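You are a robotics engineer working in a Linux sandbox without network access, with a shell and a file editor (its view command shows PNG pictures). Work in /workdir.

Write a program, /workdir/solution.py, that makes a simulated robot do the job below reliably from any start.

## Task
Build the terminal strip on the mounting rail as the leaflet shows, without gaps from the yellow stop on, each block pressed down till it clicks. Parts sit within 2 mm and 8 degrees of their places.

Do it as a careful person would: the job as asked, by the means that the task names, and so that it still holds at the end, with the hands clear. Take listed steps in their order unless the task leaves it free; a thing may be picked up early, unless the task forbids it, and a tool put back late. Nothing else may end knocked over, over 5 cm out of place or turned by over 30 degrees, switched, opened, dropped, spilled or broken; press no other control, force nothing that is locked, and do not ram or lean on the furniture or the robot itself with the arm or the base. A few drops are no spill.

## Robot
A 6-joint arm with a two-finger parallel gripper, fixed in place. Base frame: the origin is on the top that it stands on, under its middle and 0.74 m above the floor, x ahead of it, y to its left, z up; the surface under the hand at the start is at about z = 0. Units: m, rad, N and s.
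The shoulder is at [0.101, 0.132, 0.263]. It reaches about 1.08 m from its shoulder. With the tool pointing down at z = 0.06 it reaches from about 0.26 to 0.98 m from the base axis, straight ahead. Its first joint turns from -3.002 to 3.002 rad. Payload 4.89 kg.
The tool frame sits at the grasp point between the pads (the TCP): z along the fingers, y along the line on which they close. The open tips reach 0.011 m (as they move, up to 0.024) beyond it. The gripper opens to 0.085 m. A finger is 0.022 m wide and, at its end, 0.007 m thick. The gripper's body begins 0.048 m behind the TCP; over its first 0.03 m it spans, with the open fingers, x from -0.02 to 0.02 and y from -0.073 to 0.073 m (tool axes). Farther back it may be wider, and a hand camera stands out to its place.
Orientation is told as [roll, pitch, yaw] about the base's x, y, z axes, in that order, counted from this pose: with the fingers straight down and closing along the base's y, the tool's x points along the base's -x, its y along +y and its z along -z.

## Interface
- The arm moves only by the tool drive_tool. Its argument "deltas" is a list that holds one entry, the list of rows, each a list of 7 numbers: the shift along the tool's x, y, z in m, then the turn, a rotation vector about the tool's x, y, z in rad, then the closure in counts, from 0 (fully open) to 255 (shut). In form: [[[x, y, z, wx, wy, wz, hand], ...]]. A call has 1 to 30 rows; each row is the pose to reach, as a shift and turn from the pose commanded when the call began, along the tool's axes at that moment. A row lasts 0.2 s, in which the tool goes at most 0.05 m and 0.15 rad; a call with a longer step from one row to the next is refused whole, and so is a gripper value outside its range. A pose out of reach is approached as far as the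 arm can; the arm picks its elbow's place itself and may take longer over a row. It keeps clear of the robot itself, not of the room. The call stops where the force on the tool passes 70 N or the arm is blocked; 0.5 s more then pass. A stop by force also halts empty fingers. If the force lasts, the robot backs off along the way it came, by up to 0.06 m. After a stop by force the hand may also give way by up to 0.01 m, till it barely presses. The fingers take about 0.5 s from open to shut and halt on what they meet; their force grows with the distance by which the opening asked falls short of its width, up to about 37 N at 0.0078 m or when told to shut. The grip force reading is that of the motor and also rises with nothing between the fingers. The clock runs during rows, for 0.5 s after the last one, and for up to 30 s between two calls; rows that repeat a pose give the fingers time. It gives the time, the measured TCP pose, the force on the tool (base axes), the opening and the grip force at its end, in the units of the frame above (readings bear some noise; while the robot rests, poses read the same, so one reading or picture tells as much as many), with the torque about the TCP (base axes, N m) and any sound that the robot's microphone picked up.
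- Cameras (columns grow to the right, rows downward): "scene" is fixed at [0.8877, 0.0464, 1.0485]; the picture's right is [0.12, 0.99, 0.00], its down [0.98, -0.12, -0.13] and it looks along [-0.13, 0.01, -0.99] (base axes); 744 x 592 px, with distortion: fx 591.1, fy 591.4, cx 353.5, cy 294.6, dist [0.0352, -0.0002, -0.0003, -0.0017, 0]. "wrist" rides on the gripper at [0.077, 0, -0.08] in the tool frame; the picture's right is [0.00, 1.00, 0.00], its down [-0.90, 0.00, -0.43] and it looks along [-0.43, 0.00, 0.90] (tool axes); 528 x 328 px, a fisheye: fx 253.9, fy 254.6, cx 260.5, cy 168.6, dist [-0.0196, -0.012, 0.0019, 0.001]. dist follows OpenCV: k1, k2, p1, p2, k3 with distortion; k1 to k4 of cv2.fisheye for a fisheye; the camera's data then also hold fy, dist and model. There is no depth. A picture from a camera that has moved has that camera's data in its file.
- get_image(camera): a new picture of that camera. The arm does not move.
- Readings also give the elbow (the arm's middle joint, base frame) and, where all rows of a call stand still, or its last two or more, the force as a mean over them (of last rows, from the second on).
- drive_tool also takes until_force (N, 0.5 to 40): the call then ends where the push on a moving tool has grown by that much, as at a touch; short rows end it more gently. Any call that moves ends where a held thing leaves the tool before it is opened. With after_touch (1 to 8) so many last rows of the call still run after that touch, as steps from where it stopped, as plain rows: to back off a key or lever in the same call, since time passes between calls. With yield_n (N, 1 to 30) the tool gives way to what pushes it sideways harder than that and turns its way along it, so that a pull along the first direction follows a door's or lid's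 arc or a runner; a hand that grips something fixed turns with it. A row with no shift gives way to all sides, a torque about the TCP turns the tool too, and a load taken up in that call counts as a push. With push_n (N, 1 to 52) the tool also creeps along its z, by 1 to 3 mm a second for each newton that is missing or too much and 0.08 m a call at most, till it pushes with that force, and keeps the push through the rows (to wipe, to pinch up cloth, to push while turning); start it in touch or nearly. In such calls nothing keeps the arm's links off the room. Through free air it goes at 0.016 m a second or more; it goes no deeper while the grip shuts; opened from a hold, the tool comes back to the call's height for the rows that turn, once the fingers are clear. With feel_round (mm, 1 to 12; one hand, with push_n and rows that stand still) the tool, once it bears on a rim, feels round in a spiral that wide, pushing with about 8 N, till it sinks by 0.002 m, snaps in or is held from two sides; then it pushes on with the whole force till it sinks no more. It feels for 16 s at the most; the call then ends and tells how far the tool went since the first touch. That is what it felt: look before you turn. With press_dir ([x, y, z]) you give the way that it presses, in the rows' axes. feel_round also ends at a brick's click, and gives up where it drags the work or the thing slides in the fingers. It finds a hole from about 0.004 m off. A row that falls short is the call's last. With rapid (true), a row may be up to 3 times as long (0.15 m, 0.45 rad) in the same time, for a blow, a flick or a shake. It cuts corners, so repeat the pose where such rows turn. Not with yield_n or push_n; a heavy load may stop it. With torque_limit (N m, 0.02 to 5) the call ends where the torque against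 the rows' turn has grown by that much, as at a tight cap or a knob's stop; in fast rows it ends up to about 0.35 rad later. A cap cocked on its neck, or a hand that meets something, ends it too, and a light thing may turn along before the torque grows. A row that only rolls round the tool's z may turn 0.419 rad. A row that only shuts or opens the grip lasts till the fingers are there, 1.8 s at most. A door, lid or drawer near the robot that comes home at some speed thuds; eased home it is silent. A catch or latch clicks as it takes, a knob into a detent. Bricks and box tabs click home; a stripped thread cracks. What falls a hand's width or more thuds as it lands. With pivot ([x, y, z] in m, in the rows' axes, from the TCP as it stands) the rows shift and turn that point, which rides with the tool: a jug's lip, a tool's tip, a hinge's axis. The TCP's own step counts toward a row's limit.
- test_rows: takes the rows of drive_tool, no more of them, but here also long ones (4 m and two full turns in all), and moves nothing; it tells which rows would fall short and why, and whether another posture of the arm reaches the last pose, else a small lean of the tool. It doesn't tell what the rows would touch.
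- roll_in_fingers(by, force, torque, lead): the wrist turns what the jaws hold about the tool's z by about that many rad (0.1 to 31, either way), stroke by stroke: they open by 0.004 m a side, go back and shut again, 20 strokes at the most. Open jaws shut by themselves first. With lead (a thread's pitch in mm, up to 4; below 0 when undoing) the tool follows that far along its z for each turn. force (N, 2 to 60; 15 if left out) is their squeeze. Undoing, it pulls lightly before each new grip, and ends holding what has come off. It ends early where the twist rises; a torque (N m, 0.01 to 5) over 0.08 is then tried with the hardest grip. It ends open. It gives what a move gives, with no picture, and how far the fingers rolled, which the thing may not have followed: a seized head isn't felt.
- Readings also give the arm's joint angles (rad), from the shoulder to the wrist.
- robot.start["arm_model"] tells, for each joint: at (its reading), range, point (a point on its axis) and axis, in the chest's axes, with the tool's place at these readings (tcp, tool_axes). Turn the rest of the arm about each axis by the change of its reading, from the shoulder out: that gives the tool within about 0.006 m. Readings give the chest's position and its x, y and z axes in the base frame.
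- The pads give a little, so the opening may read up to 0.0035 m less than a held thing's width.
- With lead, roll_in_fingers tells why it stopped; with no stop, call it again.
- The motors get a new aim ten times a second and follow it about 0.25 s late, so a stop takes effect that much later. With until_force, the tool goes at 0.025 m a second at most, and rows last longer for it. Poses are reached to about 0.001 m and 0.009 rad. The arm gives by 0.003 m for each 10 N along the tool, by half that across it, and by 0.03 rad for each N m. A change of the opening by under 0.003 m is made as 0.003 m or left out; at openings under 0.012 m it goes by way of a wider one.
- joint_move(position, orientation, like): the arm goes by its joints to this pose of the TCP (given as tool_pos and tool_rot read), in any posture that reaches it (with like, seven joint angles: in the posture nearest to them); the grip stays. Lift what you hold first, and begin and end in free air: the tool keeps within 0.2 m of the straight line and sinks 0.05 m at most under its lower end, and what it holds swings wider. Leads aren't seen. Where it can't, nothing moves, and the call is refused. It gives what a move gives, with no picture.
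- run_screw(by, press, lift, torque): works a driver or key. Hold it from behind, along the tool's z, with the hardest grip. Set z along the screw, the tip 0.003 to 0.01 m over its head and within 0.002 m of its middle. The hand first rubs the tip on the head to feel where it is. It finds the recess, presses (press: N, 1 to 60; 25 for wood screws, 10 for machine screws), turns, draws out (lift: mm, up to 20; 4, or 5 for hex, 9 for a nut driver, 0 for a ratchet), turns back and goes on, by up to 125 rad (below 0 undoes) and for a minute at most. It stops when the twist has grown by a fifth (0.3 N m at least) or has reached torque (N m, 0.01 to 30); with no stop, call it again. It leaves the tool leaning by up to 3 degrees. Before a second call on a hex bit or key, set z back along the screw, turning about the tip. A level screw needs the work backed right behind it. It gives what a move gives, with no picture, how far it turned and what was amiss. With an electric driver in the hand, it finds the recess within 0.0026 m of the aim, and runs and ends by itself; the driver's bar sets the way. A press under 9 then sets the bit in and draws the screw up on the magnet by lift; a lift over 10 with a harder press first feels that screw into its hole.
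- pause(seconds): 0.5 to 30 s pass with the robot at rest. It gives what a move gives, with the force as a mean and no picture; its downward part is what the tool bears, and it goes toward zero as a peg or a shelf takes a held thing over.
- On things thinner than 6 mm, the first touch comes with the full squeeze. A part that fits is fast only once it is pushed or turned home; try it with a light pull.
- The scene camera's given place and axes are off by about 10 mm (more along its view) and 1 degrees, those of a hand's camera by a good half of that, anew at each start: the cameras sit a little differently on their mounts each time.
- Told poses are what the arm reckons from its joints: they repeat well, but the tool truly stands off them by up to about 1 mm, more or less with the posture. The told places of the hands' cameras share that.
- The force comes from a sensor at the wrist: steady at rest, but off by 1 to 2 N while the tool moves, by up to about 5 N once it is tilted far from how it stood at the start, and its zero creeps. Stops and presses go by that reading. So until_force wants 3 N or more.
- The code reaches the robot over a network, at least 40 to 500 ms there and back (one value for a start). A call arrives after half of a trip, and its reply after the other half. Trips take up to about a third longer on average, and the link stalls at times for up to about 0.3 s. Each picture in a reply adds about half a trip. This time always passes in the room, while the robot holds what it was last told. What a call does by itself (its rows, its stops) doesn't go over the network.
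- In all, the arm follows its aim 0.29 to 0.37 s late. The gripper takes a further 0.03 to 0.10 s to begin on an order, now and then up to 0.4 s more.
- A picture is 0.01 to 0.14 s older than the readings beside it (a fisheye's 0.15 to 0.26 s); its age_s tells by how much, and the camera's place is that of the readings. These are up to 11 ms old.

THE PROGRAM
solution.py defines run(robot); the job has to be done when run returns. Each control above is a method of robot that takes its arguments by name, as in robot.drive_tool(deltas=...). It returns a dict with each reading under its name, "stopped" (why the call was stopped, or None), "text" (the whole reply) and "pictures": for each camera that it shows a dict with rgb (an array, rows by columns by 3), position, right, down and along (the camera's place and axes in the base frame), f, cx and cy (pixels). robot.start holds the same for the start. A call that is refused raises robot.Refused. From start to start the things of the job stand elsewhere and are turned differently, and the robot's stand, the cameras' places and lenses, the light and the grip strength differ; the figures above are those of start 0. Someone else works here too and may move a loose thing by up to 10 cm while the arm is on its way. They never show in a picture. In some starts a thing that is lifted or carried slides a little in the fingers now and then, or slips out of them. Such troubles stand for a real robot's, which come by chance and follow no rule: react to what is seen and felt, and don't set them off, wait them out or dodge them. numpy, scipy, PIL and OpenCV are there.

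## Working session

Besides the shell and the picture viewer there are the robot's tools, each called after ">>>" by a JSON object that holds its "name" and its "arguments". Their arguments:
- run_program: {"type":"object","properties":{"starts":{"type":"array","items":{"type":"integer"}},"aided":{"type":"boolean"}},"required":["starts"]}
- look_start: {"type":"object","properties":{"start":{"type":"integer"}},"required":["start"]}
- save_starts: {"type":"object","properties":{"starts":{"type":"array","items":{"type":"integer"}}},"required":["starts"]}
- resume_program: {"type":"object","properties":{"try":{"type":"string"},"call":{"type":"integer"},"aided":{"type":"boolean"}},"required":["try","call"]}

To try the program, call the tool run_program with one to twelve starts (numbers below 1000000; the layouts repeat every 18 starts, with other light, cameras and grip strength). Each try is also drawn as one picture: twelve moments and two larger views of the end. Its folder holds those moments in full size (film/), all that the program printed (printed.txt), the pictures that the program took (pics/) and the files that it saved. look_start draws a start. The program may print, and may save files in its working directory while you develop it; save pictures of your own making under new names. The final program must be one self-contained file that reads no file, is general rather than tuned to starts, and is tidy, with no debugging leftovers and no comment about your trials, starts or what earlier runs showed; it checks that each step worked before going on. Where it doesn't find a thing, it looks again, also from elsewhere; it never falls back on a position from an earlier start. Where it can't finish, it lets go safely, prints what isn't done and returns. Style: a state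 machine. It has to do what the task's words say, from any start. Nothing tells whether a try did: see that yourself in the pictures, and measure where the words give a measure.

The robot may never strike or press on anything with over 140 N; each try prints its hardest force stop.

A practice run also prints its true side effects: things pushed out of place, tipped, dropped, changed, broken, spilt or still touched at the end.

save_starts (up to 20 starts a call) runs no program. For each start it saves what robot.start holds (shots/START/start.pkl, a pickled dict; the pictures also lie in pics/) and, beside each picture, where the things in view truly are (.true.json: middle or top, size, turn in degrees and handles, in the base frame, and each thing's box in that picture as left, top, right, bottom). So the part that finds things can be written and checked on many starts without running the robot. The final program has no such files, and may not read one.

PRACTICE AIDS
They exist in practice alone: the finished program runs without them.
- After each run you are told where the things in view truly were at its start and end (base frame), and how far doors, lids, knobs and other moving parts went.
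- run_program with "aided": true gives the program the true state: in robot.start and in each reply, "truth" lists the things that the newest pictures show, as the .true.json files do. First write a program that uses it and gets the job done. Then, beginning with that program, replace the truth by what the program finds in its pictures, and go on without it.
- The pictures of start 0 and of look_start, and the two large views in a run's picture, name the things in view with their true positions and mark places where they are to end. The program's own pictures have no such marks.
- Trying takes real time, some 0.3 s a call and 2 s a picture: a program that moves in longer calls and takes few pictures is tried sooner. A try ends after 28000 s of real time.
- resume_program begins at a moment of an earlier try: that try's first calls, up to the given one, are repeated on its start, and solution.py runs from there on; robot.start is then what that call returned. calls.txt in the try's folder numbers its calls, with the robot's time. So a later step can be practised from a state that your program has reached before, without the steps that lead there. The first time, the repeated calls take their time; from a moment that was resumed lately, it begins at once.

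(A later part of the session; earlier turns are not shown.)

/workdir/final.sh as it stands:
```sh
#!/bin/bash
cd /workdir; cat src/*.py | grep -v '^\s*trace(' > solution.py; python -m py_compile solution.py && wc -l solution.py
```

```bash
cd /workdir && ./final.sh && python -m pyflakes solution.py 2>&1 | head; awk 'length>120{print FILENAME": "FNR": "length}' solution.py; cat src/20_shapes.py src/30_view.py | grep -v '^\s*trace('
```

```text
2095 solution.py
python3.13: No module named pyflakes
solution.py: 886: 122
solution.py: 912: 126
solution.py: 989: 126
solution.py: 996: 124
solution.py: 1084: 123
solution.py: 1392: 123
solution.py: 1706: 125
# ------------------------------------------------- the things of the job (mm)

PAINTS = {
    "table": (200, 184, 152), "tray": (214, 203, 178), "board": (90, 122, 100),
    "riser": (55, 95, 72), "steel": (215, 212, 203), "slot": (45, 55, 45),
    "label": (215, 210, 201), "yellow": (235, 205, 40), "grey": (150, 148, 145),
    "red": (215, 56, 47), "blue": (50, 95, 180), "green": (70, 160, 55),
    "black": (50, 48, 48), "orange": (240, 120, 42), "white": (231, 227, 217),
    "hole": (30, 28, 28), "pin": (205, 198, 180), "hand": (35, 33, 28),
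    "paper": (215, 205, 182), "ink": (50, 65, 45), "print": (150, 150, 125),
}
PLATE_TOP = 8.0         # top of the board and of the trays
STOP_FACE = -63.5       # where the strip begins, along the board
FOOT_HEIGHT = 21.8      # height of a clicked block's feet
PLUG_DEPTH = 13.1       # how far a jumper or marker goes into its slot
PITCH_PLAY = 0.2        # a block takes this much more rail than its thickness


def board_pieces():
    pieces = [box(115, 42, (0, PLATE_TOP), "board"), box(95, 13.5, (PLATE_TOP, 20), "riser"),
              box(95, 13.5, (20, 21.4), "steel"), box((-79.4, STOP_FACE), 19.5, (25.5, 43.5), "yellow"),
              box((-93.2, -23.1), (-39.1, -28.9), (7, 8.2), "label")]
    for s in (1, -1):
        pieces += [box(95, (s * 12, s * 13.5), (21.4, 26), "steel"),
                   box(95, (s * 12, s * 17.5), (26, 27.5), "steel")]
    for x in range(-50, 76, 25):
        pieces.append(box((x - 7.5, min(x + 7.5, 78)), 3, (21, 21.5), "slot"))
    return pieces


def feet(half_x, half_y, paint):
    return [box(half_x, (s * 17.8, s * half_y), (0, 6), paint) for s in (1, -1)]


def terminal_pieces(paint):
    tag = "yellow" if paint == "green" else "white"
    pieces = [box(5.9, 28, (6, 33.5), paint), box(5.9, 14.2, (33.5, 49), paint),
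              box(2.6, 4, (48, 49.05), "hole")] + feet(5.9, 24, paint)
    for s in (1, -1):
        pieces += [box(4.3, (s * 5.8, s * 12.2), (48, 49.1), tag), disc(0, s * 22.2, 33.5, 4.2, "hole")]
        if paint == "green":
            pieces += [box(6, (s * 4, s * 23), (11, 27.5), tag)]
    return pieces


def end_stop_pieces():
    return [slab(4.9, [(25, 6), (25, 20), (20, 28)], "black"),
            box(4.9, 14, (28, 44), "black")] + feet(4.9, 24, "black")


def partition_pieces():
    return [box(1.9, 28, (6, 36), "orange"),
            slab(1.9, [(17, 36), (17, 53), (13, 58)], "orange")] + feet(1.9, 24, "orange")


def jumper_pieces():
    pins = [box((s * 4.4, s * 7.8), 2.8, (0, 13.7), "pin") for s in (1, -1)]
    return [box(10.9, 3.9, (13.7, 28), "red")] + pins


def marker_pieces(paint):
    return [box(4.5, 19, (13.2, 29), paint), slab(2, [(3.4, 0), (5.3, 1.8), (5.3, 13.2)], paint)]


# A grip site: the part's axis along which the jaws close, the width there, the two faces' extent
# (low and high, over the other two axes) and the middle between them. A part's first site is its handiest.
Site = namedtuple("Site", "axis width low high middle", defaults=[0])
# Sides are the part's directions that point up when it lies firmly (half turns about its z aside).
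Kind = namedtuple("Kind", "shape paint sites sides stands", defaults=[((1, 0, 0), (0, 1, 0)), True])


def terminal_kind(paint):
    return Kind(Shape(terminal_pieces(paint)), paint,
                [Site(1, 28.4, (-5.9, 33.5), (5.9, 49)), Site(1, 56, (-5.9, 6), (5.9, 33.5)),
                 Site(0, 11.8, (-14.2, 6), (14.2, 49)), Site(2, 43, (-5.9, -14.2), (5.9, 14.2), 27.5)])


def marker_kind(paint):
    return Kind(Shape(marker_pieces(paint), MM), paint,
                [Site(0, 9, (-19, 13.2), (19, 29)), Site(1, 38, (-4.5, 13.2), (4.5, 29)),
                 Site(2, 29, (-2, -3.4), (2, 3.4), 14.5)])


KINDS = {
    "grey terminal": terminal_kind("grey"),
    "red terminal": terminal_kind("red"),
    "blue terminal": terminal_kind("blue"),
    "earth terminal": terminal_kind("green"),
    "end stop": Kind(Shape(end_stop_pieces()), "black",
                     [Site(1, 28, (-4.9, 28), (4.9, 44)), Site(1, 50, (-4.9, 6), (4.9, 20)),
                      Site(0, 9.8, (-14, 6), (14, 44)), Site(2, 38, (-4.9, -14), (4.9, 14), 25)],
                     sides=((1, 0, 0), (0, 0.9, -0.44))),
    "partition plate": Kind(Shape(partition_pieces()), "orange",
                            [Site(1, 34, (-1.9, 36), (1.9, 53)), Site(1, 56, (-1.9, 6), (1.9, 36)),
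                             Site(0, 3.8, (-15, 6), (15, 58)), Site(2, 52, (-1.9, -13), (1.9, 13), 32)],
                            sides=((1, 0, 0),), stands=False),
    "jumper": Kind(Shape(jumper_pieces(), MM), "red",
                   [Site(1, 7.8, (-10.9, 13.7), (10.9, 28)), Site(0, 21.8, (-3.9, 13.7), (3.9, 28)),
                    Site(2, 28, (-7.8, -2.8), (7.8, 2.8), 14)]),
    "white marker": marker_kind("white"),
    "yellow marker": marker_kind("yellow"),
}

# The blocks' slots in the two trays: x, y and what the slot is made for.
TRAY_SLOTS = {
    "first tray": [(-66, 48, "end stop"), (-22, 48, "earth terminal"), (22, 48, "grey terminal"),
                   (66, 48, "blue terminal"), (-22, -48, "grey terminal"), (22, -48, "red terminal")],
    "second tray": [(-66, 48, "red terminal"), (-22, 48, "grey terminal"), (22, 48, "blue terminal"),
                    (66, 48, "earth terminal"), (-22, -48, "partition plate"), (22, -48, "end stop")],
}


def thickness(kind):
    return round(2 * KINDS[kind].shape.high[0] / MM)


def tray_pieces(name):
    pieces = [box(91.5, 87.5, (0, PLATE_TOP), "tray")]
    for x, y, kind in TRAY_SLOTS[name]:
        half = thickness(kind) / 2
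        pieces += [box((x + s * (half + 0.4), x + s * (half + 3.3)), (y - 22, y + 22), (PLATE_TOP, 19.4), "tray")
                   for s in (1, -1)]
    side = 66 if name == "first tray" else -66
    for x, outer, inner in ((side, (5.2, 8.4), (2.4, 5.6)), (-side, (11.1, 6.5), (8.3, 3.6))):
        for (dx, dy), zs, paint in ((outer, (PLATE_TOP, 24.3), "tray"), (inner, (24, 24.4), "hole")):
            pieces.append(box((x - dx, x + dx), (-48 - dy, -48 + dy), zs, paint))
    return pieces


def leaflet_pieces():
    """The leaning sheet on its foot; the origin is on its lower edge."""
    def picture(outline, paint, depth=(0, 0.5)):
        return turned(prism(2, *depth, outline, paint), turn(math.radians(60)))

    pieces = [picture([(-202, 0), (-202, 306), (220, 306), (220, 0)], "paper", (-3, 0)),
              box((-202, 220), (3, 155), (0, 3), "paper"),
              picture([(-199, 226), (-182, 245), (-106, 226), (-116, 207)], "ink"),
              picture([(-91, 41), (-71, 69), (0, 76), (45, 40), (31, 11)], "ink"),
              picture([(62, 20), (62, 70), (200, 70), (200, 20)], "ink"),
              picture([(-199, 279), (-199, 297), (28, 297), (28, 279)], "print")]
    for u, v in ((-41, 200), (57, 200), (157, 210), (-155, 115), (-53, 115), (42, 115), (145, 115), (-152, 28)):
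        pieces.append(picture([(u - 42, v - 5), (u - 30, v + 17), (u + 42, v), (u + 32, v - 18)], "print"))
    return pieces


FIXTURES = {
    "board": Shape(board_pieces(), 2.5 * MM),
    "first tray": Shape(tray_pieces("first tray"), 2.5 * MM),
    "second tray": Shape(tray_pieces("second tray"), 2.5 * MM),
    "leaflet": Shape(leaflet_pieces(), 20 * MM),
}

# The leaflet's steps 2 to 7, from the yellow stop on.
STRIP = ["end stop", "grey terminal", "grey terminal", "grey terminal", "earth terminal",
         "partition plate", "red terminal", "red terminal", "blue terminal", "blue terminal",
         "earth terminal", "end stop"]
# Its steps 8 and 9: a plug, and the blocks of the strip that take it.
PLUGS = [("jumper", (6, 7)), ("jumper", (8, 9)), ("white marker", (0,)), ("yellow marker", (11,))]

Seat = namedtuple("Seat", "kind T hosts")


def leaflet_seats():
    """Every part's place in the board's frame, in the order of the leaflet."""
    seats, x = [], STOP_FACE
    for kind in STRIP:
        pitch = thickness(kind) + PITCH_PLAY
        seats.append(Seat(kind, shift((x + pitch / 2) * MM, 0, FOOT_HEIGHT * MM), ()))
        x += pitch
    for kind, hosts in PLUGS:
        host_top = FOOT_HEIGHT * MM + KINDS[STRIP[hosts[0]]].shape.high[2]
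        x = np.mean([seats[h].T[0, 3] for h in hosts])
        seats.append(Seat(kind, shift(x, 0, host_top - PLUG_DEPTH * MM), hosts))
    return seats


SEATS = leaflet_seats()


def stocked(name, T):
    """A fixture at this pose, with the blocks that its slots are made for."""
    blocks = [Thing(kind, KINDS[kind].shape, T @ shift(x * MM, y * MM, PLATE_TOP * MM))
              for x, y, kind in TRAY_SLOTS.get(name, [])]
    return [Thing(name, FIXTURES[name], T)] + blocks


# ------------------------------------------------------------------ pictures


class Mount:
    """The small correction of a camera's told pose, in the camera's own frame."""

    def __init__(self):
        self.T = np.eye(4)


class View:
    """A picture with its camera. Colours are scaled so that the table has its usual colour."""

    def __init__(self, picture, mount, robot=()):
        axes = np.array([picture["right"], picture["down"], picture["along"]], float).T
        self.told = pose(Rotation.from_matrix(axes).as_matrix(), picture["position"])
        self.mount, self.robot = mount, list(robot)
        self.fisheye = picture["model"] == "fisheye"
        self.K = np.array([[picture["f"], 0, picture["cx"]], [0, picture["fy"], picture["cy"]], [0, 0, 1]])
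        self.dist = np.array(picture["dist"], float)
        raw = np.asarray(picture["rgb"], np.float32)
        self.height, self.width = raw.shape[:2]
        self.valid = np.zeros(raw.shape[:2], bool)
        self.valid[4:-4, 4:-4] = True
        if self.fisheye:
            rows, columns = np.indices(raw.shape[:2])
            self.valid &= np.hypot(columns - self.K[0, 2], rows - self.K[1, 2]) < 0.93 * self.K[0, 0]
        self.rgb = raw * (np.array(PAINTS["table"]) / self.table_colour(raw)).astype(np.float32)

    def table_colour(self, raw):
        """The commonest bright, warm colour."""
        pixels = raw[self.valid][::7]
        pixels = pixels[pixels.sum(1) > 200]
        if len(pixels) < 50:
            return np.array(PAINTS["table"], float)
        hues = tint(pixels)[:, :2]
        warm = (np.abs(hues - tint(PAINTS["table"])[:2]) < 0.06).all(1)
        if warm.sum() > 50:
            pixels, hues = pixels[warm], hues[warm]
        tries = hues[::max(1, len(hues) // 60)]
        near = np.linalg.norm(hues[None] - tries[:, None], axis=2) < 0.012
        return np.median(pixels[near[near.sum(1).argmax()]], axis=0)

    @property
    def T(self):
        return self.told @ self.mount.T

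    @property
    def eye(self):
        return self.T[:3, 3]

    def project(self, points):
        T = self.T
        x, y, z = np.moveaxis((np.asarray(points, float) - T[:3, 3]) @ T[:3, :3], -1, 0)
        if self.fisheye:
            r = np.hypot(x, y) + 1e-12
            angle = np.minimum(np.arctan2(r, z), 1.4)
            scale = angle * np.polyval([*self.dist[::-1], 1], angle ** 2) / r
            a, b = x * scale, y * scale
        else:
            x, y = (np.clip(c / np.maximum(z, 1e-3), -3, 3) for c in (x, y))
            k1, k2, p1, p2, k3 = self.dist
            r2 = x * x + y * y
            scale = 1 + r2 * (k1 + r2 * (k2 + r2 * k3))
            a = x * scale + 2 * p1 * x * y + p2 * (r2 + 2 * x * x)
            b = y * scale + p1 * (r2 + 2 * y * y) + 2 * p2 * x * y
        return np.stack([self.K[0, 0] * a + self.K[0, 2], self.K[1, 1] * b + self.K[1, 2]], -1)

    def rays(self, pixels):
        pixels = np.asarray(pixels, float).reshape(-1, 1, 2)
        undistort = cv2.fisheye.undistortPoints if self.fisheye else cv2.undistortPoints
        flat = undistort(pixels, self.K, self.dist).reshape(-1, 2)
        return unit(np.c_[flat, np.ones(len(flat))] @ self.T[:3, :3].T)

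    def at_height(self, pixels, z):
        rays = self.rays(pixels)
        return self.eye + rays * ((z - self.eye[2]) / np.minimum(rays[:, 2], -0.05))[:, None]

    def index(self, pixels):
        """Rows and columns of these pixels, held inside the picture."""
        return (np.clip(np.rint(pixels[..., 1]), 0, self.height - 1).astype(int),
                np.clip(np.rint(pixels[..., 0]), 0, self.width - 1).astype(int))

    def shows(self, pixels):
        return self.valid[self.index(pixels)]

    def own_rays(self):
        """The rays of all pixels, in the camera's frame."""
        pixels = np.indices((self.height, self.width))[::-1].reshape(2, -1).T
        return (self.rays(pixels) @ self.T[:3, :3]).reshape(self.height, self.width, 3)

    def rendered(self, things, window=np.s_[:, :]):
        """What each pixel of the window should show of these things and the robot."""
        rays = self.own_rays[window]
        hits = cast(things + self.robot, self.eye, rays.reshape(-1, 3) @ self.T[:3, :3].T)
        return Hits(*(field.reshape(*rays.shape[:2], *field.shape[1:]) for field in hits))

    def pixel_size(self, point):
        return np.linalg.norm(point - self.eye) / self.K[0, 0]


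def tint(rgb):
    """Two hue coordinates, which shade hardly changes, and the log of the brightness."""
    rgb = np.asarray(rgb, np.float32)
    total = rgb.sum(-1) + 60
    return np.stack([(rgb[..., 0] - rgb[..., 1]) / total, (rgb[..., 1] - rgb[..., 2]) / total, np.log(total)], -1)


# Lights, each a factor on the paint's colour and the share of the table's colour that the face mirrors.
LEVEL_LIGHTS = ((1.0, 0), (0.72, 0))
UPRIGHT_LIGHTS = ((0.72, 0), ((0.75, 0.71, 0.64), 0), ((0.75, 0.7, 0.6), 0), (SIDE_LIGHT, 0), ((0.55, 0.5, 0.42), 0),
                  (0.7 * SIDE_LIGHT, 0), (0.5, 0), (SIDE_LIGHT, 0.08), (SIDE_LIGHT, 0.2))


def mismatch(tints, colour, lights=LEVEL_LIGHTS + UPRIGHT_LIGHTS):
    """How unlike the colour these tints are under the best of the lights, in squared spreads."""
    best = np.inf
    for light, gloss in lights:
        want = tint(np.array(colour) * light + np.array(PAINTS["table"]) * gloss)
        spread = 0.007 + 0.2 * max(0, np.linalg.norm(want[:2]) - 0.05) + 0.012 * max(0, 6.2 - want[2])
        best = np.minimum(best, (((tints - want) / np.array([spread, spread, 0.2], np.float32)) ** 2).sum(-1))
    return best


def likeness(rgb, paint):
    """From 0 to 1, how much these colours look like the paint."""
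    return np.exp(-mismatch(tint(rgb), PAINTS[paint]) / 6)


def peaks(field, radius, count, least):
    """The highest local maxima of a picture-sized field, as pixels."""
    size = 2 * max(1, int(radius)) + 1
    rows, columns = np.nonzero((field >= cv2.dilate(field, np.ones((size, size), np.uint8))) & (field > least))
    order = np.argsort(-field[rows, columns])[:count]
    return np.c_[columns, rows][order].astype(float)


# ------------------------------------------- finding the board, trays and leaflet

# Patches of colour from which a search starts: point (mm), paint and radius (mm).
ANCHORS = {
    "board": [((-71, 0, 43), "yellow", 8), ((0, 30, 8), "board", 10)],
    "first tray": [((66, 48, 40), "blue", 8), ((22, -48, 40), "red", 8)],
    "second tray": [((22, 48, 40), "blue", 8), ((-22, -48, 40), "orange", 6)],
    "leaflet": [((131, 22, 39), "ink", 22), ((-20, 22, 39), "ink", 22), ((-153, 113, 196), "ink", 12)],
}


def contrast_space(rgb):
    have = tint(rgb)
    return have * np.array([4, 4, 1], np.float32)


@functools.lru_cache(maxsize=None)
def probe_of(name, blur):
    """Points on and round a fixture as seen from above, with their colours blurred by so many mm."""
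    things = stocked(name, np.eye(4))
    shape = things[0].shape
    rim = 0 if name == "leaflet" else 0.014
    xs, ys = (np.arange(shape.low[a] - rim, shape.high[a] + rim, 2 * MM) for a in (0, 1))
    grid = np.stack(np.meshgrid(xs, ys, [0.0]), -1).reshape(-1, 3)
    eye = shape.middle + 30 * UP
    rays = unit(grid - eye)
    hits = cast(things, eye, rays)
    blurred = cv2.GaussianBlur(hits.colour.reshape(len(ys), len(xs), 3), (0, 0), blur / 2).reshape(-1, 3)
    keep = []
    for colour in np.unique(hits.colour, axis=0):
        rows = np.flatnonzero((hits.colour == colour).all(1) & ((hits.thing >= 0) | (rim > 0)))
        keep += list(np.random.default_rng(0).permutation(rows)[:int(1.3 * len(rows) ** 0.55)])
    return (eye + rays * hits.far[:, None])[keep], contrast_space(blurred[keep])


def correlate(view, picture, valid, probe, places):
    """How well the probe's colours match the picture with the fixture at each (x, y, yaw)."""
    points, colours = probe
    c, s = np.cos(places[:, 2:]), np.sin(places[:, 2:])
    world = np.stack([places[:, :1] + c * points[:, 0] - s * points[:, 1],
                      places[:, 1:2] + s * points[:, 0] + c * points[:, 1],
                      np.broadcast_to(points[:, 2], (len(places), len(points)))], -1)
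    index = view.index(view.project(world))
    seen = valid[index][..., None].astype(np.float32)
    count = seen.sum(1, keepdims=True) + 1e-3
    have, want = (seen * (v - (v * seen).sum(1, keepdims=True) / count) for v in (picture[index], colours))
    norm = np.sqrt(((have ** 2).sum((1, 2)) + 0.01 * len(points)) * (want ** 2).sum((1, 2))) + 1e-6
    return (have * want).sum((1, 2)) / norm * (count[:, 0, 0] / len(points)) ** 0.35


def leaders(scores, features, count):
    """The best-scoring rows, leaving out any that lies within 1 of a better one in its features."""
    order = np.argsort(-scores)
    chosen = []
    while len(order) and len(chosen) < count:
        chosen.append(order[0])
        order = order[np.linalg.norm(features[order] - features[order[0]], axis=1) > 1]
    return chosen


def anchored_places(view, valid, name):
    """Places (x, y, yaw) that put one of the fixture's anchors on a patch of its colour."""
    pixel = view.eye[2] / view.K[0, 0]
    yaws = np.radians(np.arange(0, 360, 7.5))
    places = [np.zeros((1, 3))]
    for point, paint, radius in ANCHORS[name]:
        x, y, z = np.array(point) * MM
        field = cv2.GaussianBlur((likeness(view.rgb, paint) * valid).astype(np.float32), (0, 0),
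                                 0.7 * radius * MM / pixel)
        for spot in peaks(field, 2 * radius * MM / pixel, 14, 0.03):
            at = view.at_height(spot, z)[0]
            places.append(np.c_[at[0] - x * np.cos(yaws) + y * np.sin(yaws),
                                at[1] - x * np.sin(yaws) - y * np.cos(yaws), yaws])
    return np.vstack(places)


def search_fixture(view, name, others=(), near=None):
    """The best pose of a fixture in one picture, and its score (1 is perfect).

    What the other things cover is left out; near is a rough pose, if one is known.
    """
    valid = view.valid & (view.rendered(list(others)).thing < 0)
    random = np.random.default_rng(0)
    if near is None:
        places = anchored_places(view, valid, name)
    else:
        places = [*near[:2, 3], heading(near)] + random.uniform(-1, 1, (1500, 3)) * [0.05, 0.05, 0.15]
    pixel = view.eye[2] / view.K[0, 0]
    for blur, keep, spread in ((7, 30, 10), (5, 16, 6), (4, 10, 4), (3, 6, 3), (2, 3, 2), (1.5, 2, 1), (1.5, 1, 0)):
        picture = contrast_space(cv2.GaussianBlur(view.rgb, (0, 0), max(0.6, blur * MM / pixel)))
        scores = correlate(view, picture, valid, probe_of(name, blur), places)
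        features = np.c_[places[:, :2] / 0.02, np.cos(places[:, 2]) / 0.2, np.sin(places[:, 2]) / 0.2]
        best = places[leaders(scores, features, keep)]
        jitter = random.normal(size=(60, len(best), 3)) * spread * np.array([MM, MM, 0.007])
        places = np.vstack([best, (best + jitter).reshape(-1, 3)])
    x, y, yaw = best[0]
    return shift(x, y) @ turn(0, 0, yaw), float(scores.max())
```

```bash
cd /workdir && cat src/35_fit.py src/37_parts.py | grep -v '^\s*trace('
```

```text
# ------------------------------------------------------ fitting poses to edges

# Edge points of a thing (in its own frame) and the lines on which a view shows them.
Marks = namedtuple("Marks", "view thing points pixels normals weights")


def expected_edges(view, thing, others, margin=1.5):
    """The thing's edge points that this view should show as a clean step in colour.

    Each gets two steps: with what lies beyond the edge in the light, and in the thing's shade.
    """
    points = carry(thing.T, thing.shape.points)
    pixels = view.project(points)
    along = view.project(points + 1e-4 * thing.shape.tangents @ thing.T[:3, :3].T) - pixels
    rows = np.flatnonzero(view.shows(pixels) & (np.linalg.norm(along, axis=1) > 0.3e-4 / view.pixel_size(thing.middle)))
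    if len(rows) == 0:
        return rows, pixels[rows], pixels[rows], np.zeros((0, 2, 3))
    pixels, normals = pixels[rows], unit(along[rows]) @ np.array([[0, 1], [-1, 0]])
    beside = pixels + normals * np.array([-margin, -0.15, 0.15, margin])[:, None, None]
    hits = cast([thing] + others + view.robot, view.eye, view.rays(beside))
    colours, far = shaded(hits).reshape(4, -1, 3), hits.far.reshape(4, -1)
    behind = far[1:3] - np.linalg.norm(points[rows] - view.eye, axis=1)
    slack = 0.4 * MM + 0.6 * view.pixel_size(thing.middle)
    steps = colours[2] - colours[1]
    size = np.linalg.norm(steps, axis=1)
    clutter = np.linalg.norm(colours[0] - colours[1], axis=1) + np.linalg.norm(colours[3] - colours[2], axis=1)
    on_robot = (hits.thing.reshape(4, -1) > len(others)).any(0)
    good = (np.abs(behind.min(0)) < slack) & (size > 22) & (clutter < 0.35 * size) & ~on_robot
    in_shade = colours[1:3] * np.where(behind > 3 * slack, 0.75, 1)[..., None]
    return rows[good], pixels[good], normals[good], np.stack([steps, in_shade[1] - in_shade[0]], 1)[good]


def find_edges(view, thing, others, reach):
    """Looks up to reach pixels to either side of each expected edge point for its step."""
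    rows, pixels, normals, steps = expected_edges(view, thing, others)
    if len(rows) == 0:
        return Marks(view, thing, thing.shape.points[rows], pixels, normals, np.zeros(0))
    offsets = np.arange(-reach - 1.5, reach + 1.51, 0.5)
    across = pixels[:, None] + normals[:, None] * offsets[:, None]
    along = normals[:, None, ::-1] * [1, -1]
    profile = sum(cv2.remap(view.rgb, (across + k * along).astype(np.float32), None, cv2.INTER_CUBIC)
                  for k in (-1, 0, 1)) / 3
    rise = np.einsum("nkc,nsc->nks", profile[:, 3:] - profile[:, :-3], unit(steps)).max(2)
    at = (offsets[3:] + offsets[:-3])[1:-1] / 2
    before, middle, after = rise[:, :-2], rise[:, 1:-1], rise[:, 2:]
    scores = middle * np.exp(-0.5 * (at / reach) ** 2) * ((middle >= before) & (middle >= after))
    best = np.arange(len(rows)), scores.argmax(1)
    bend = np.minimum(before[best] - 2 * middle[best] + after[best], -1e-6)
    offset = at[best[1]] + np.clip(0.25 * (before[best] - after[best]) / bend, -0.25, 0.25)
    weights = np.where(scores[best] > 0, np.clip((middle[best] - 5) / 20, 0, 1), 0)
    return Marks(view, thing, thing.shape.points[rows], pixels + normals * offset[:, None], normals, weights)


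def misses(marks):
    """By how many pixels each edge point misses its line."""
    return ((marks.view.project(carry(marks.thing.T, marks.points)) - marks.pixels) * marks.normals).sum(1)


def vouched(marks, thing):
    """The marks that fit their own picture, handed over to another estimate of the same thing."""
    return marks._replace(thing=thing, weights=marks.weights / (1 + (misses(marks) / 0.6) ** 2))


def edge_support(all_marks, tolerance=1.0):
    """The share of the expected edge points that are found where they should be."""
    found = sum((m.weights * np.exp(-0.5 * (misses(m) / tolerance) ** 2)).sum() for m in all_marks)
    return found / (sum(len(m.weights) for m in all_marks) + 5)


class Freedom:
    """Things that move as one, or a camera's mount, and how far they may stray (mm and rad)."""

    def __init__(self, members, shifts, turns, axes=None):
        self.members = members
        self.spread = np.r_[np.broadcast_to(shifts, 3) * MM, np.broadcast_to(turns, 3)]
        self.axes = np.eye(3) if axes is None else axes
        self.strayed = np.zeros(6)

    def slopes(self, marks, points, gradients):
        """How the marks' misses change with this freedom's six coordinates."""
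        if marks.thing in self.members:
            origin, axes, sign = self.members[0].middle, self.axes, 1
        elif marks.view.mount in self.members:
            origin, axes, sign = marks.view.eye, marks.view.T[:3, :3], -1
        else:
            return np.zeros((len(points), 6))
        return sign * np.c_[gradients @ axes, np.cross(points - origin, gradients) @ axes]

    def move(self, twist):
        self.strayed += twist
        first = self.members[0]
        if isinstance(first, Mount):
            first.T = first.T @ shift(*twist[:3]) @ turn(*twist[3:])
            return
        change = shift(*(first.middle + self.axes @ twist[:3])) @ turn(*self.axes @ twist[3:]) @ shift(*-first.middle)
        for thing in self.members:
            thing.T = change @ thing.T


def adjust(all_marks, freedoms, reach, finest=0.4):
    """Moves the freedoms so that the edge points fall on their lines, disregarding strays."""
    all_marks = [m for m in all_marks if len(m.weights)]
    if not all_marks:
        return
    slopes = []
    for marks in all_marks:
        points = carry(marks.thing.T, marks.points)
        nearby = marks.view.project(points + 1e-5 * np.eye(3)[:, None]) - marks.view.project(points)
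        gradients = (nearby * marks.normals).sum(2).T / 1e-5
        slopes.append(np.hstack([f.slopes(marks, points, gradients) for f in freedoms]))
    spread = np.concatenate([f.spread for f in freedoms])
    strayed = np.concatenate([f.strayed for f in freedoms]) / spread
    slopes, miss = np.vstack(slopes) * spread, np.concatenate([misses(m) for m in all_marks])
    weights = np.concatenate([m.weights for m in all_marks])
    change = np.zeros(len(spread))
    for k in range(10):
        trust = weights / (1 + ((miss + slopes @ change) / max(finest, 0.6 * reach * 0.75 ** k)) ** 2)
        change = -np.linalg.solve(slopes.T @ (slopes * trust[:, None]) + np.eye(len(spread)),
                                  slopes.T @ (trust * miss) + strayed)
    for freedom, twist in zip(freedoms, (change * spread).reshape(-1, 6)):
        freedom.move(twist)


def fit(views, freedom, others, reaches):
    """Fits things that move as one to the edges in these views; returns the last edges found."""
    things = freedom.members
    for reach in reaches:
        marks = [find_edges(view, thing, [t for t in things if t is not thing] + others, reach)
                 for view in views for thing in things]
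        adjust(marks, [freedom], reach)
    return marks
# ---------------------------------------------------- finding the loose parts

SIGHT_LINES = unit(np.array([p for p in itertools.product(np.linspace(-1, 1, 7), repeat=3) if max(map(abs, p)) == 1]))
DEEP_SHADE = 2.5        # the mismatch charged for taking a level face to be as dark as an upright one
Skin = namedtuple("Skin", "points normals areas paints visible")


@functools.lru_cache(maxsize=None)
def skin_of(kind):
    """Patches that cover a part, and from which of the sight lines each can be seen."""
    shape = KINDS[kind].shape
    patches = []
    for k, axis, sign in itertools.product(range(len(shape.pieces)), range(3), (-1, 1)):
        low, high = shape.lows[k], shape.highs[k]
        counts = np.ceil((high - low) / (shape.radius / 7)).astype(int)
        counts[axis] = 1
        cell = (high - low) / counts
        points = low + (np.indices(counts).reshape(3, -1).T + 0.5) * cell
        points[:, axis] = (high if sign > 0 else low)[axis]
        normal, area = sign * np.eye(3)[axis], np.prod(np.delete(cell, axis))
        bare = shape.inside(points)[:, k] & ~shape.inside(points + 2e-5 * normal).any(1) & (area > 2 * MM ** 2)
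        patches += [(point, normal, area, shape.pieces[k].paint) for point in points[bare]]
    points, normals, areas, paints = map(np.array, zip(*patches))
    visible = [shape.cast(eye, unit(points - eye))[0] > np.linalg.norm(points - eye, axis=1) - 0.5 * MM
               for eye in shape.middle + SIGHT_LINES * 0.2]
    return Skin(points - shape.middle, normals, areas, paints, np.array(visible))


class Evidence:
    """How much a view's pixels speak for each paint, and against what the known things would show."""

    def __init__(self, view, known, centre=None, radius=None):
        self.view, self.corner, window = view, np.zeros(2, int), np.s_[:, :]
        if centre is not None:
            middle = np.array(view.index(view.project(centre)))[::-1]
            half = int(radius / view.pixel_size(centre))
            self.corner = np.maximum(middle - half, 0)
            window = np.s_[self.corner[1]:middle[1] + half, self.corner[0]:middle[0] + half]
        self.tints = tint(cv2.GaussianBlur(view.rgb[window], (0, 0), 0.6))
        self.valid, self.maps = view.valid[window], {}
        hits = view.rendered(known, window)
        self.far, self.thing = hits.far, hits.thing
        self.expected = np.full(self.valid.shape, 12.0, np.float32)
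        for colour in PAINTS.values():
            painted = (hits.colour == colour).all(-1)
            there, upright = (cv2.dilate(mask.astype(np.uint8), np.ones((3, 3), np.uint8)) > 0
                              for mask in (painted, painted & (hits.normal[..., 2] < 0.7)))
            unlike = np.minimum(mismatch(self.tints[there], colour, LEVEL_LIGHTS),
                                mismatch(self.tints[there], colour, UPRIGHT_LIGHTS) + DEEP_SHADE * ~upright[there])
            self.expected[there] = np.minimum(self.expected[there], unlike)

    def of(self, paint, level=True):
        """From -1 to 1 for each pixel, for a level or an upright face of this paint."""
        if (paint, level) not in self.maps:
            unlike = mismatch(self.tints, PAINTS[paint], LEVEL_LIGHTS if level else UPRIGHT_LIGHTS)
            self.maps[paint, level] = np.tanh((self.expected - np.minimum(unlike, 12)) / 5) * self.valid
        return self.maps[paint, level]

    def index(self, points):
        pixels = np.rint(self.view.project(points)).astype(int) - self.corner
        height, width = self.valid.shape
        return np.clip(pixels[..., 1], 0, height - 1), np.clip(pixels[..., 0], 0, width - 1)

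    def cover(self, kind, rots, middles, blur):
        """For each pose of the part: the evidence summed over the area that it shows, and that area."""
        skin = skin_of(kind)
        towards = np.einsum("nji,nj->ni", rots, unit(self.view.eye - middles))
        weights = np.maximum(towards @ skin.normals.T, 0) * skin.areas * skin.visible[(towards @ SIGHT_LINES.T).argmax(1)]
        n, k = np.nonzero(weights)
        points = middles[n] + np.einsum("nij,nj->ni", rots[n], skin.points[k])
        index = self.index(points)
        weights = weights[n, k] * (np.linalg.norm(points - self.view.eye, axis=1) < self.far[index] + 4 * MM)
        values, levelness = np.zeros(len(n)), np.clip(1.4 * (rots[:, 2] @ skin.normals.T)[n, k] - 0.2, 0, 1)
        for paint, level in itertools.product(set(skin.paints), (True, False)):
            field = cv2.GaussianBlur(self.of(paint, level), (0, 0), blur / self.view.pixel_size(middles[0]))
            values += field[index] * (skin.paints == paint)[k] * (levelness if level else 1 - levelness)
        return np.bincount(n, weights * values, len(rots)), np.bincount(n, weights * self.valid[index], len(rots))


class Ground:
    """The heights of the known things round a point."""

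    def __init__(self, known, centre, radius):
        self.size = 2 * int(radius / MM) + 1
        self.corner = centre[:2] - self.size // 2 * MM
        spots = self.corner + np.indices((self.size, self.size)).reshape(2, -1).T * MM
        eye = centre + 30 * UP
        rays = unit(np.c_[spots, np.zeros(len(spots))] - eye)
        hits = cast(known, eye, rays)
        heights = np.where(hits.thing < 0, 0, eye[2] + rays[:, 2] * hits.far).reshape(self.size, self.size)
        self.low, self.high = cv2.erode(heights, np.ones((5, 5))), cv2.dilate(heights, np.ones((5, 5)))

    def index(self, points):
        return tuple(np.moveaxis(np.clip(np.rint((points[..., :2] - self.corner) / MM), 0, self.size - 1).astype(int), -1, 0))

    @staticmethod
    def hull(kind):
        shape = KINDS[kind].shape
        return np.vstack([skin_of(kind).points[::2], shape.corners - shape.middle])

    def lowered(self, kind, rots, middles):
        """The middles at which the part touches the ground in these attitudes."""
        points = middles[:, None] + self.hull(kind) @ rots.transpose(0, 2, 1)
        return middles + np.outer((self.low[self.index(points)] - points[..., 2]).max(1), UP)

    def bears(self, thing):
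        """From 0 to 1, how likely the part is to rest like this. It may lie on something unknown."""
        points = thing.middle + self.hull(thing.kind) @ thing.T[:3, :3].T
        sunk = max(0, (self.low[self.index(points)] - points[:, 2]).max())
        room = points[:, 2] - self.high[self.index(points)]
        afloat = max(0, room.min())
        touching = (points[room < afloat + 1.5 * MM, :2] - thing.middle[:2]) / MM
        overhang = max(0, -cv2.pointPolygonTest(cv2.convexHull(touching.astype(np.float32)), (0, 0), True)) * MM
        on_edge = 0
        if np.ptp(self.high[self.index(points)]) < MM:
            on_edge = math.acos(min(1, (-ConvexHull(points).equations[:, 2]).max()))
        unrest = (afloat / 0.004) ** 2 + (overhang / 0.006) ** 2 + (on_edge / 0.05) ** 2
        return (0.6 + 0.4 / (1 + unrest)) / (1 + (sunk / 0.005) ** 2)


def attitudes(steps):
    """Rotations that point the part's axes, mixed in these steps, upward (half turns about its z aside)."""
    signed = sorted({*steps, *(-s for s in steps)})
    ups = [p for p in itertools.product(steps, signed, signed) if max(map(abs, p)) == 1 and (p[0] > 0 or p[1] >= 0)
           and (len(steps) > 2 or sum(map(abs, p)) == 1)]
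    rights = [Rotation.align_vectors([UP], [unit(np.array(up, float))])[0] for up in ups]
    return np.array([(Rotation.from_rotvec(yaw * UP) * right).as_matrix()
                     for right in rights for yaw in np.radians(np.arange(0, 360, 15))])


RESTING, LEANING = attitudes((0, 1)), attitudes((0, 0.4, 1))
Sighting = namedtuple("Sighting", "thing score fill support")


def best_poses(kind, evidences, rots, middles, freedom, count, ground=None):
    """Climbs from these poses to those that the colours favour most, by random steps within the freedom."""
    random = np.random.default_rng(0)
    for blur, keep, share in ((2.5, 10 * count, 1), (2, 6 * count, 0.7), (1.5, 4 * count, 0.5), (1, 2 * count, 0.35),
                              (1, count, 0.25), (0.7, count, 0.15), (0.7, count, 0)):
        if ground:
            middles = ground.lowered(kind, rots, middles)
        scores = sum(e.cover(kind, rots, middles, blur * MM)[0] for e in evidences)
        across = np.einsum("ni,nj->nij", rots[:, :, 0], rots[:, :, 0]).reshape(-1, 9)
        best = leaders(scores, np.c_[middles / 0.008, rots[:, :, 2] / 0.45, across / 0.6], keep)
        steps = random.normal(size=(240 * count // keep, len(best), 6)) * freedom.spread * share
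        steps[0] = 0
        turns = Rotation.from_rotvec(steps[..., 3:].reshape(-1, 3) @ freedom.axes.T).as_matrix()
        rots = turns @ np.tile(rots[best], (len(steps), 1, 1))
        middles = (middles[best] + steps[..., :3] @ freedom.axes.T).reshape(-1, 3)
    return [pose(rot, middle) @ shift(*-KINDS[kind].shape.middle) for rot, middle in zip(rots, middles[:len(best)])]


def judged(thing, evidences, known, shifts, turns, axes=None, reaches=(3, 2, 1.5)):
    """Fits the part to the edges, and tells how well colours and edges then bear it out."""
    marks = fit([e.view for e in evidences], Freedom([thing], shifts, turns, axes), known, reaches)
    total, area = np.sum([e.cover(thing.kind, thing.T[None, :3, :3], thing.middle[None], 0.5 * MM)
                          for e in evidences], axis=0)[:, 0]
    support = edge_support(marks)
    return Sighting(thing, max(total + 0.15 * area, 0) * support ** 1.5, total / (area + 1e-5), support)


def locate_part(kind, views, known, near, within, guesses=()):
    """The best sighting of a part that lies, stands or leans near this point."""
    shape, paint = KINDS[kind].shape, KINDS[kind].paint
    evidences = [Evidence(view, known, near, within + shape.radius + 0.015) for view in views]
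    ground = Ground(known, near, within + shape.radius + 0.01)
    steps = np.arange(-within, within + MM, 2 * MM)
    grid = np.stack(np.meshgrid(near[0] + steps, near[1] + steps, np.arange(2 * MM, 1.6 * shape.radius, 3 * MM)), -1)
    grid = grid.reshape(-1, 3)
    grid[:, 2] += ground.low[ground.index(grid)]
    blobs = [cv2.GaussianBlur(np.maximum(e.of(paint), 0), (0, 0), 0.3 * shape.radius / e.view.pixel_size(near))[e.index(grid)]
             for e in evidences]
    spots = grid[leaders(np.prod(np.array(blobs) + 0.02, axis=0), grid[:, :2] / (0.45 * shape.radius), 5)]
    sightings = []

    def attempt(poses, rise, tilt, favour):
        for T in poses:
            seen = judged(Thing(kind, shape, T), evidences, known, (3, 3, rise), (tilt, tilt, 0.15), reaches=(4, 3, 2, 1.5))
            sightings.append(seen._replace(score=seen.score * favour * ground.bears(seen.thing)))
        return max(sightings, key=lambda s: s.score)

    def starts(rots, middles, tilt, ground):
        return best_poses(kind, evidences, np.tile(rots, (len(middles), 1, 1)), np.repeat(middles, len(rots), 0),
                          Freedom([], 4, (tilt, tilt, 0.2)), 4, ground)

    best = attempt(starts(RESTING, spots, 0.001, ground), 0.1, 0.001, 1.0)
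    best = attempt([best.thing.T, *guesses, *starts(LEANING, spots[:1], 0.15, ground)], 0.3, 0.15, 0.8)
    if len(views) > 1:
        afloat = starts(LEANING, spots[:1], 0.15, None) if best.support < 0.6 else []
        best = attempt([best.thing.T, *afloat], 4, 0.15, 0.78)
    return best


def relocate_part(thing, view, known):
    """The best sighting of a part close to where it was, and resting as it did."""
    evidences = [Evidence(view, known, thing.middle, thing.shape.radius + 0.025)]
    freedom = Freedom([], (2, 2, 0.01), (0.001, 0.001, 0.06))
    poses = best_poses(thing.kind, evidences, thing.T[None, :3, :3], thing.middle[None], freedom, 1)
    return max((judged(Thing(thing.kind, thing.shape, T), evidences, known, (3, 3, 0.05), (0.001, 0.001, 0.1))
                for T in [thing.T] + poses), key=lambda s: s.score)


def gainsays(view, thing, known):
    """Whether the view should show the part's edges, and does not."""
    marks = fit([view], Freedom([Thing(thing.kind, thing.shape, thing.T)], (1, 1, 0.1), 0.005), known, (2, 1.5))
    return len(marks[0].weights) > 15 and edge_support(marks) < 0.3


def locate_held(load, view, tool, known, way):
    """The best sighting of the part in the hand, which may have slid this way (tool axes).

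    The wrist camera hardly shows a shift along its line of sight, so only that one way is left free.
    """
    axes = tool[:3, :3] @ np.c_[np.cross((0, 1, 0), way), (0, 1, 0), way]
    evidences = [Evidence(view, known, carry(tool, load.middle), load.shape.radius + 0.03)]
    sightings = []
    for slide in (0, -2, 2, 4, 6, 8, 10, 12.5, 15):
        thing = Thing(load.kind, load.shape, tool @ shift(*slide * MM * way) @ load.T)
        seen = judged(thing, evidences, known, (0.01, 0.01, 1), 1e-4, axes, (2, 1.5))
        sightings.append(seen._replace(score=seen.support + 0.3 * seen.fill - 0.005 * abs(slide)))
    return max(sightings, key=lambda s: s.score)


def hints_of(kind, evidence, known):
    """Points at which a view shows a patch of the part's colour that nothing known explains, with strengths."""
    view, shape = evidence.view, KINDS[kind].shape
    size = 0.22 * shape.radius / view.pixel_size(view.at_height(view.K[:2, 2], 0)[0])
    unread = [k for k, thing in enumerate(known + view.robot) if thing.kind in ("leaflet", "hand", "arm")]
    free = cv2.dilate(np.isin(evidence.thing, unread).astype(np.uint8), np.ones((9, 9), np.uint8)) == 0
    field = np.maximum(np.maximum(*(evidence.of(KINDS[kind].paint, level) for level in (True, False))) - 0.2, 0)
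    field = (cv2.GaussianBlur(field * free, (0, 0), size) - 1.3 * cv2.GaussianBlur(field, (0, 0), 5 * size)) * free
    pixels = peaks(field, 4 * size, 6, 0.04)
    if len(pixels) == 0:
        return []
    index = view.index(pixels)
    rays = view.rays(pixels)
    points = view.eye + rays * (np.minimum(evidence.far[index], 2.0) - 0.7 * shape.radius)[:, None]
    return list(zip(field[index], points))
```

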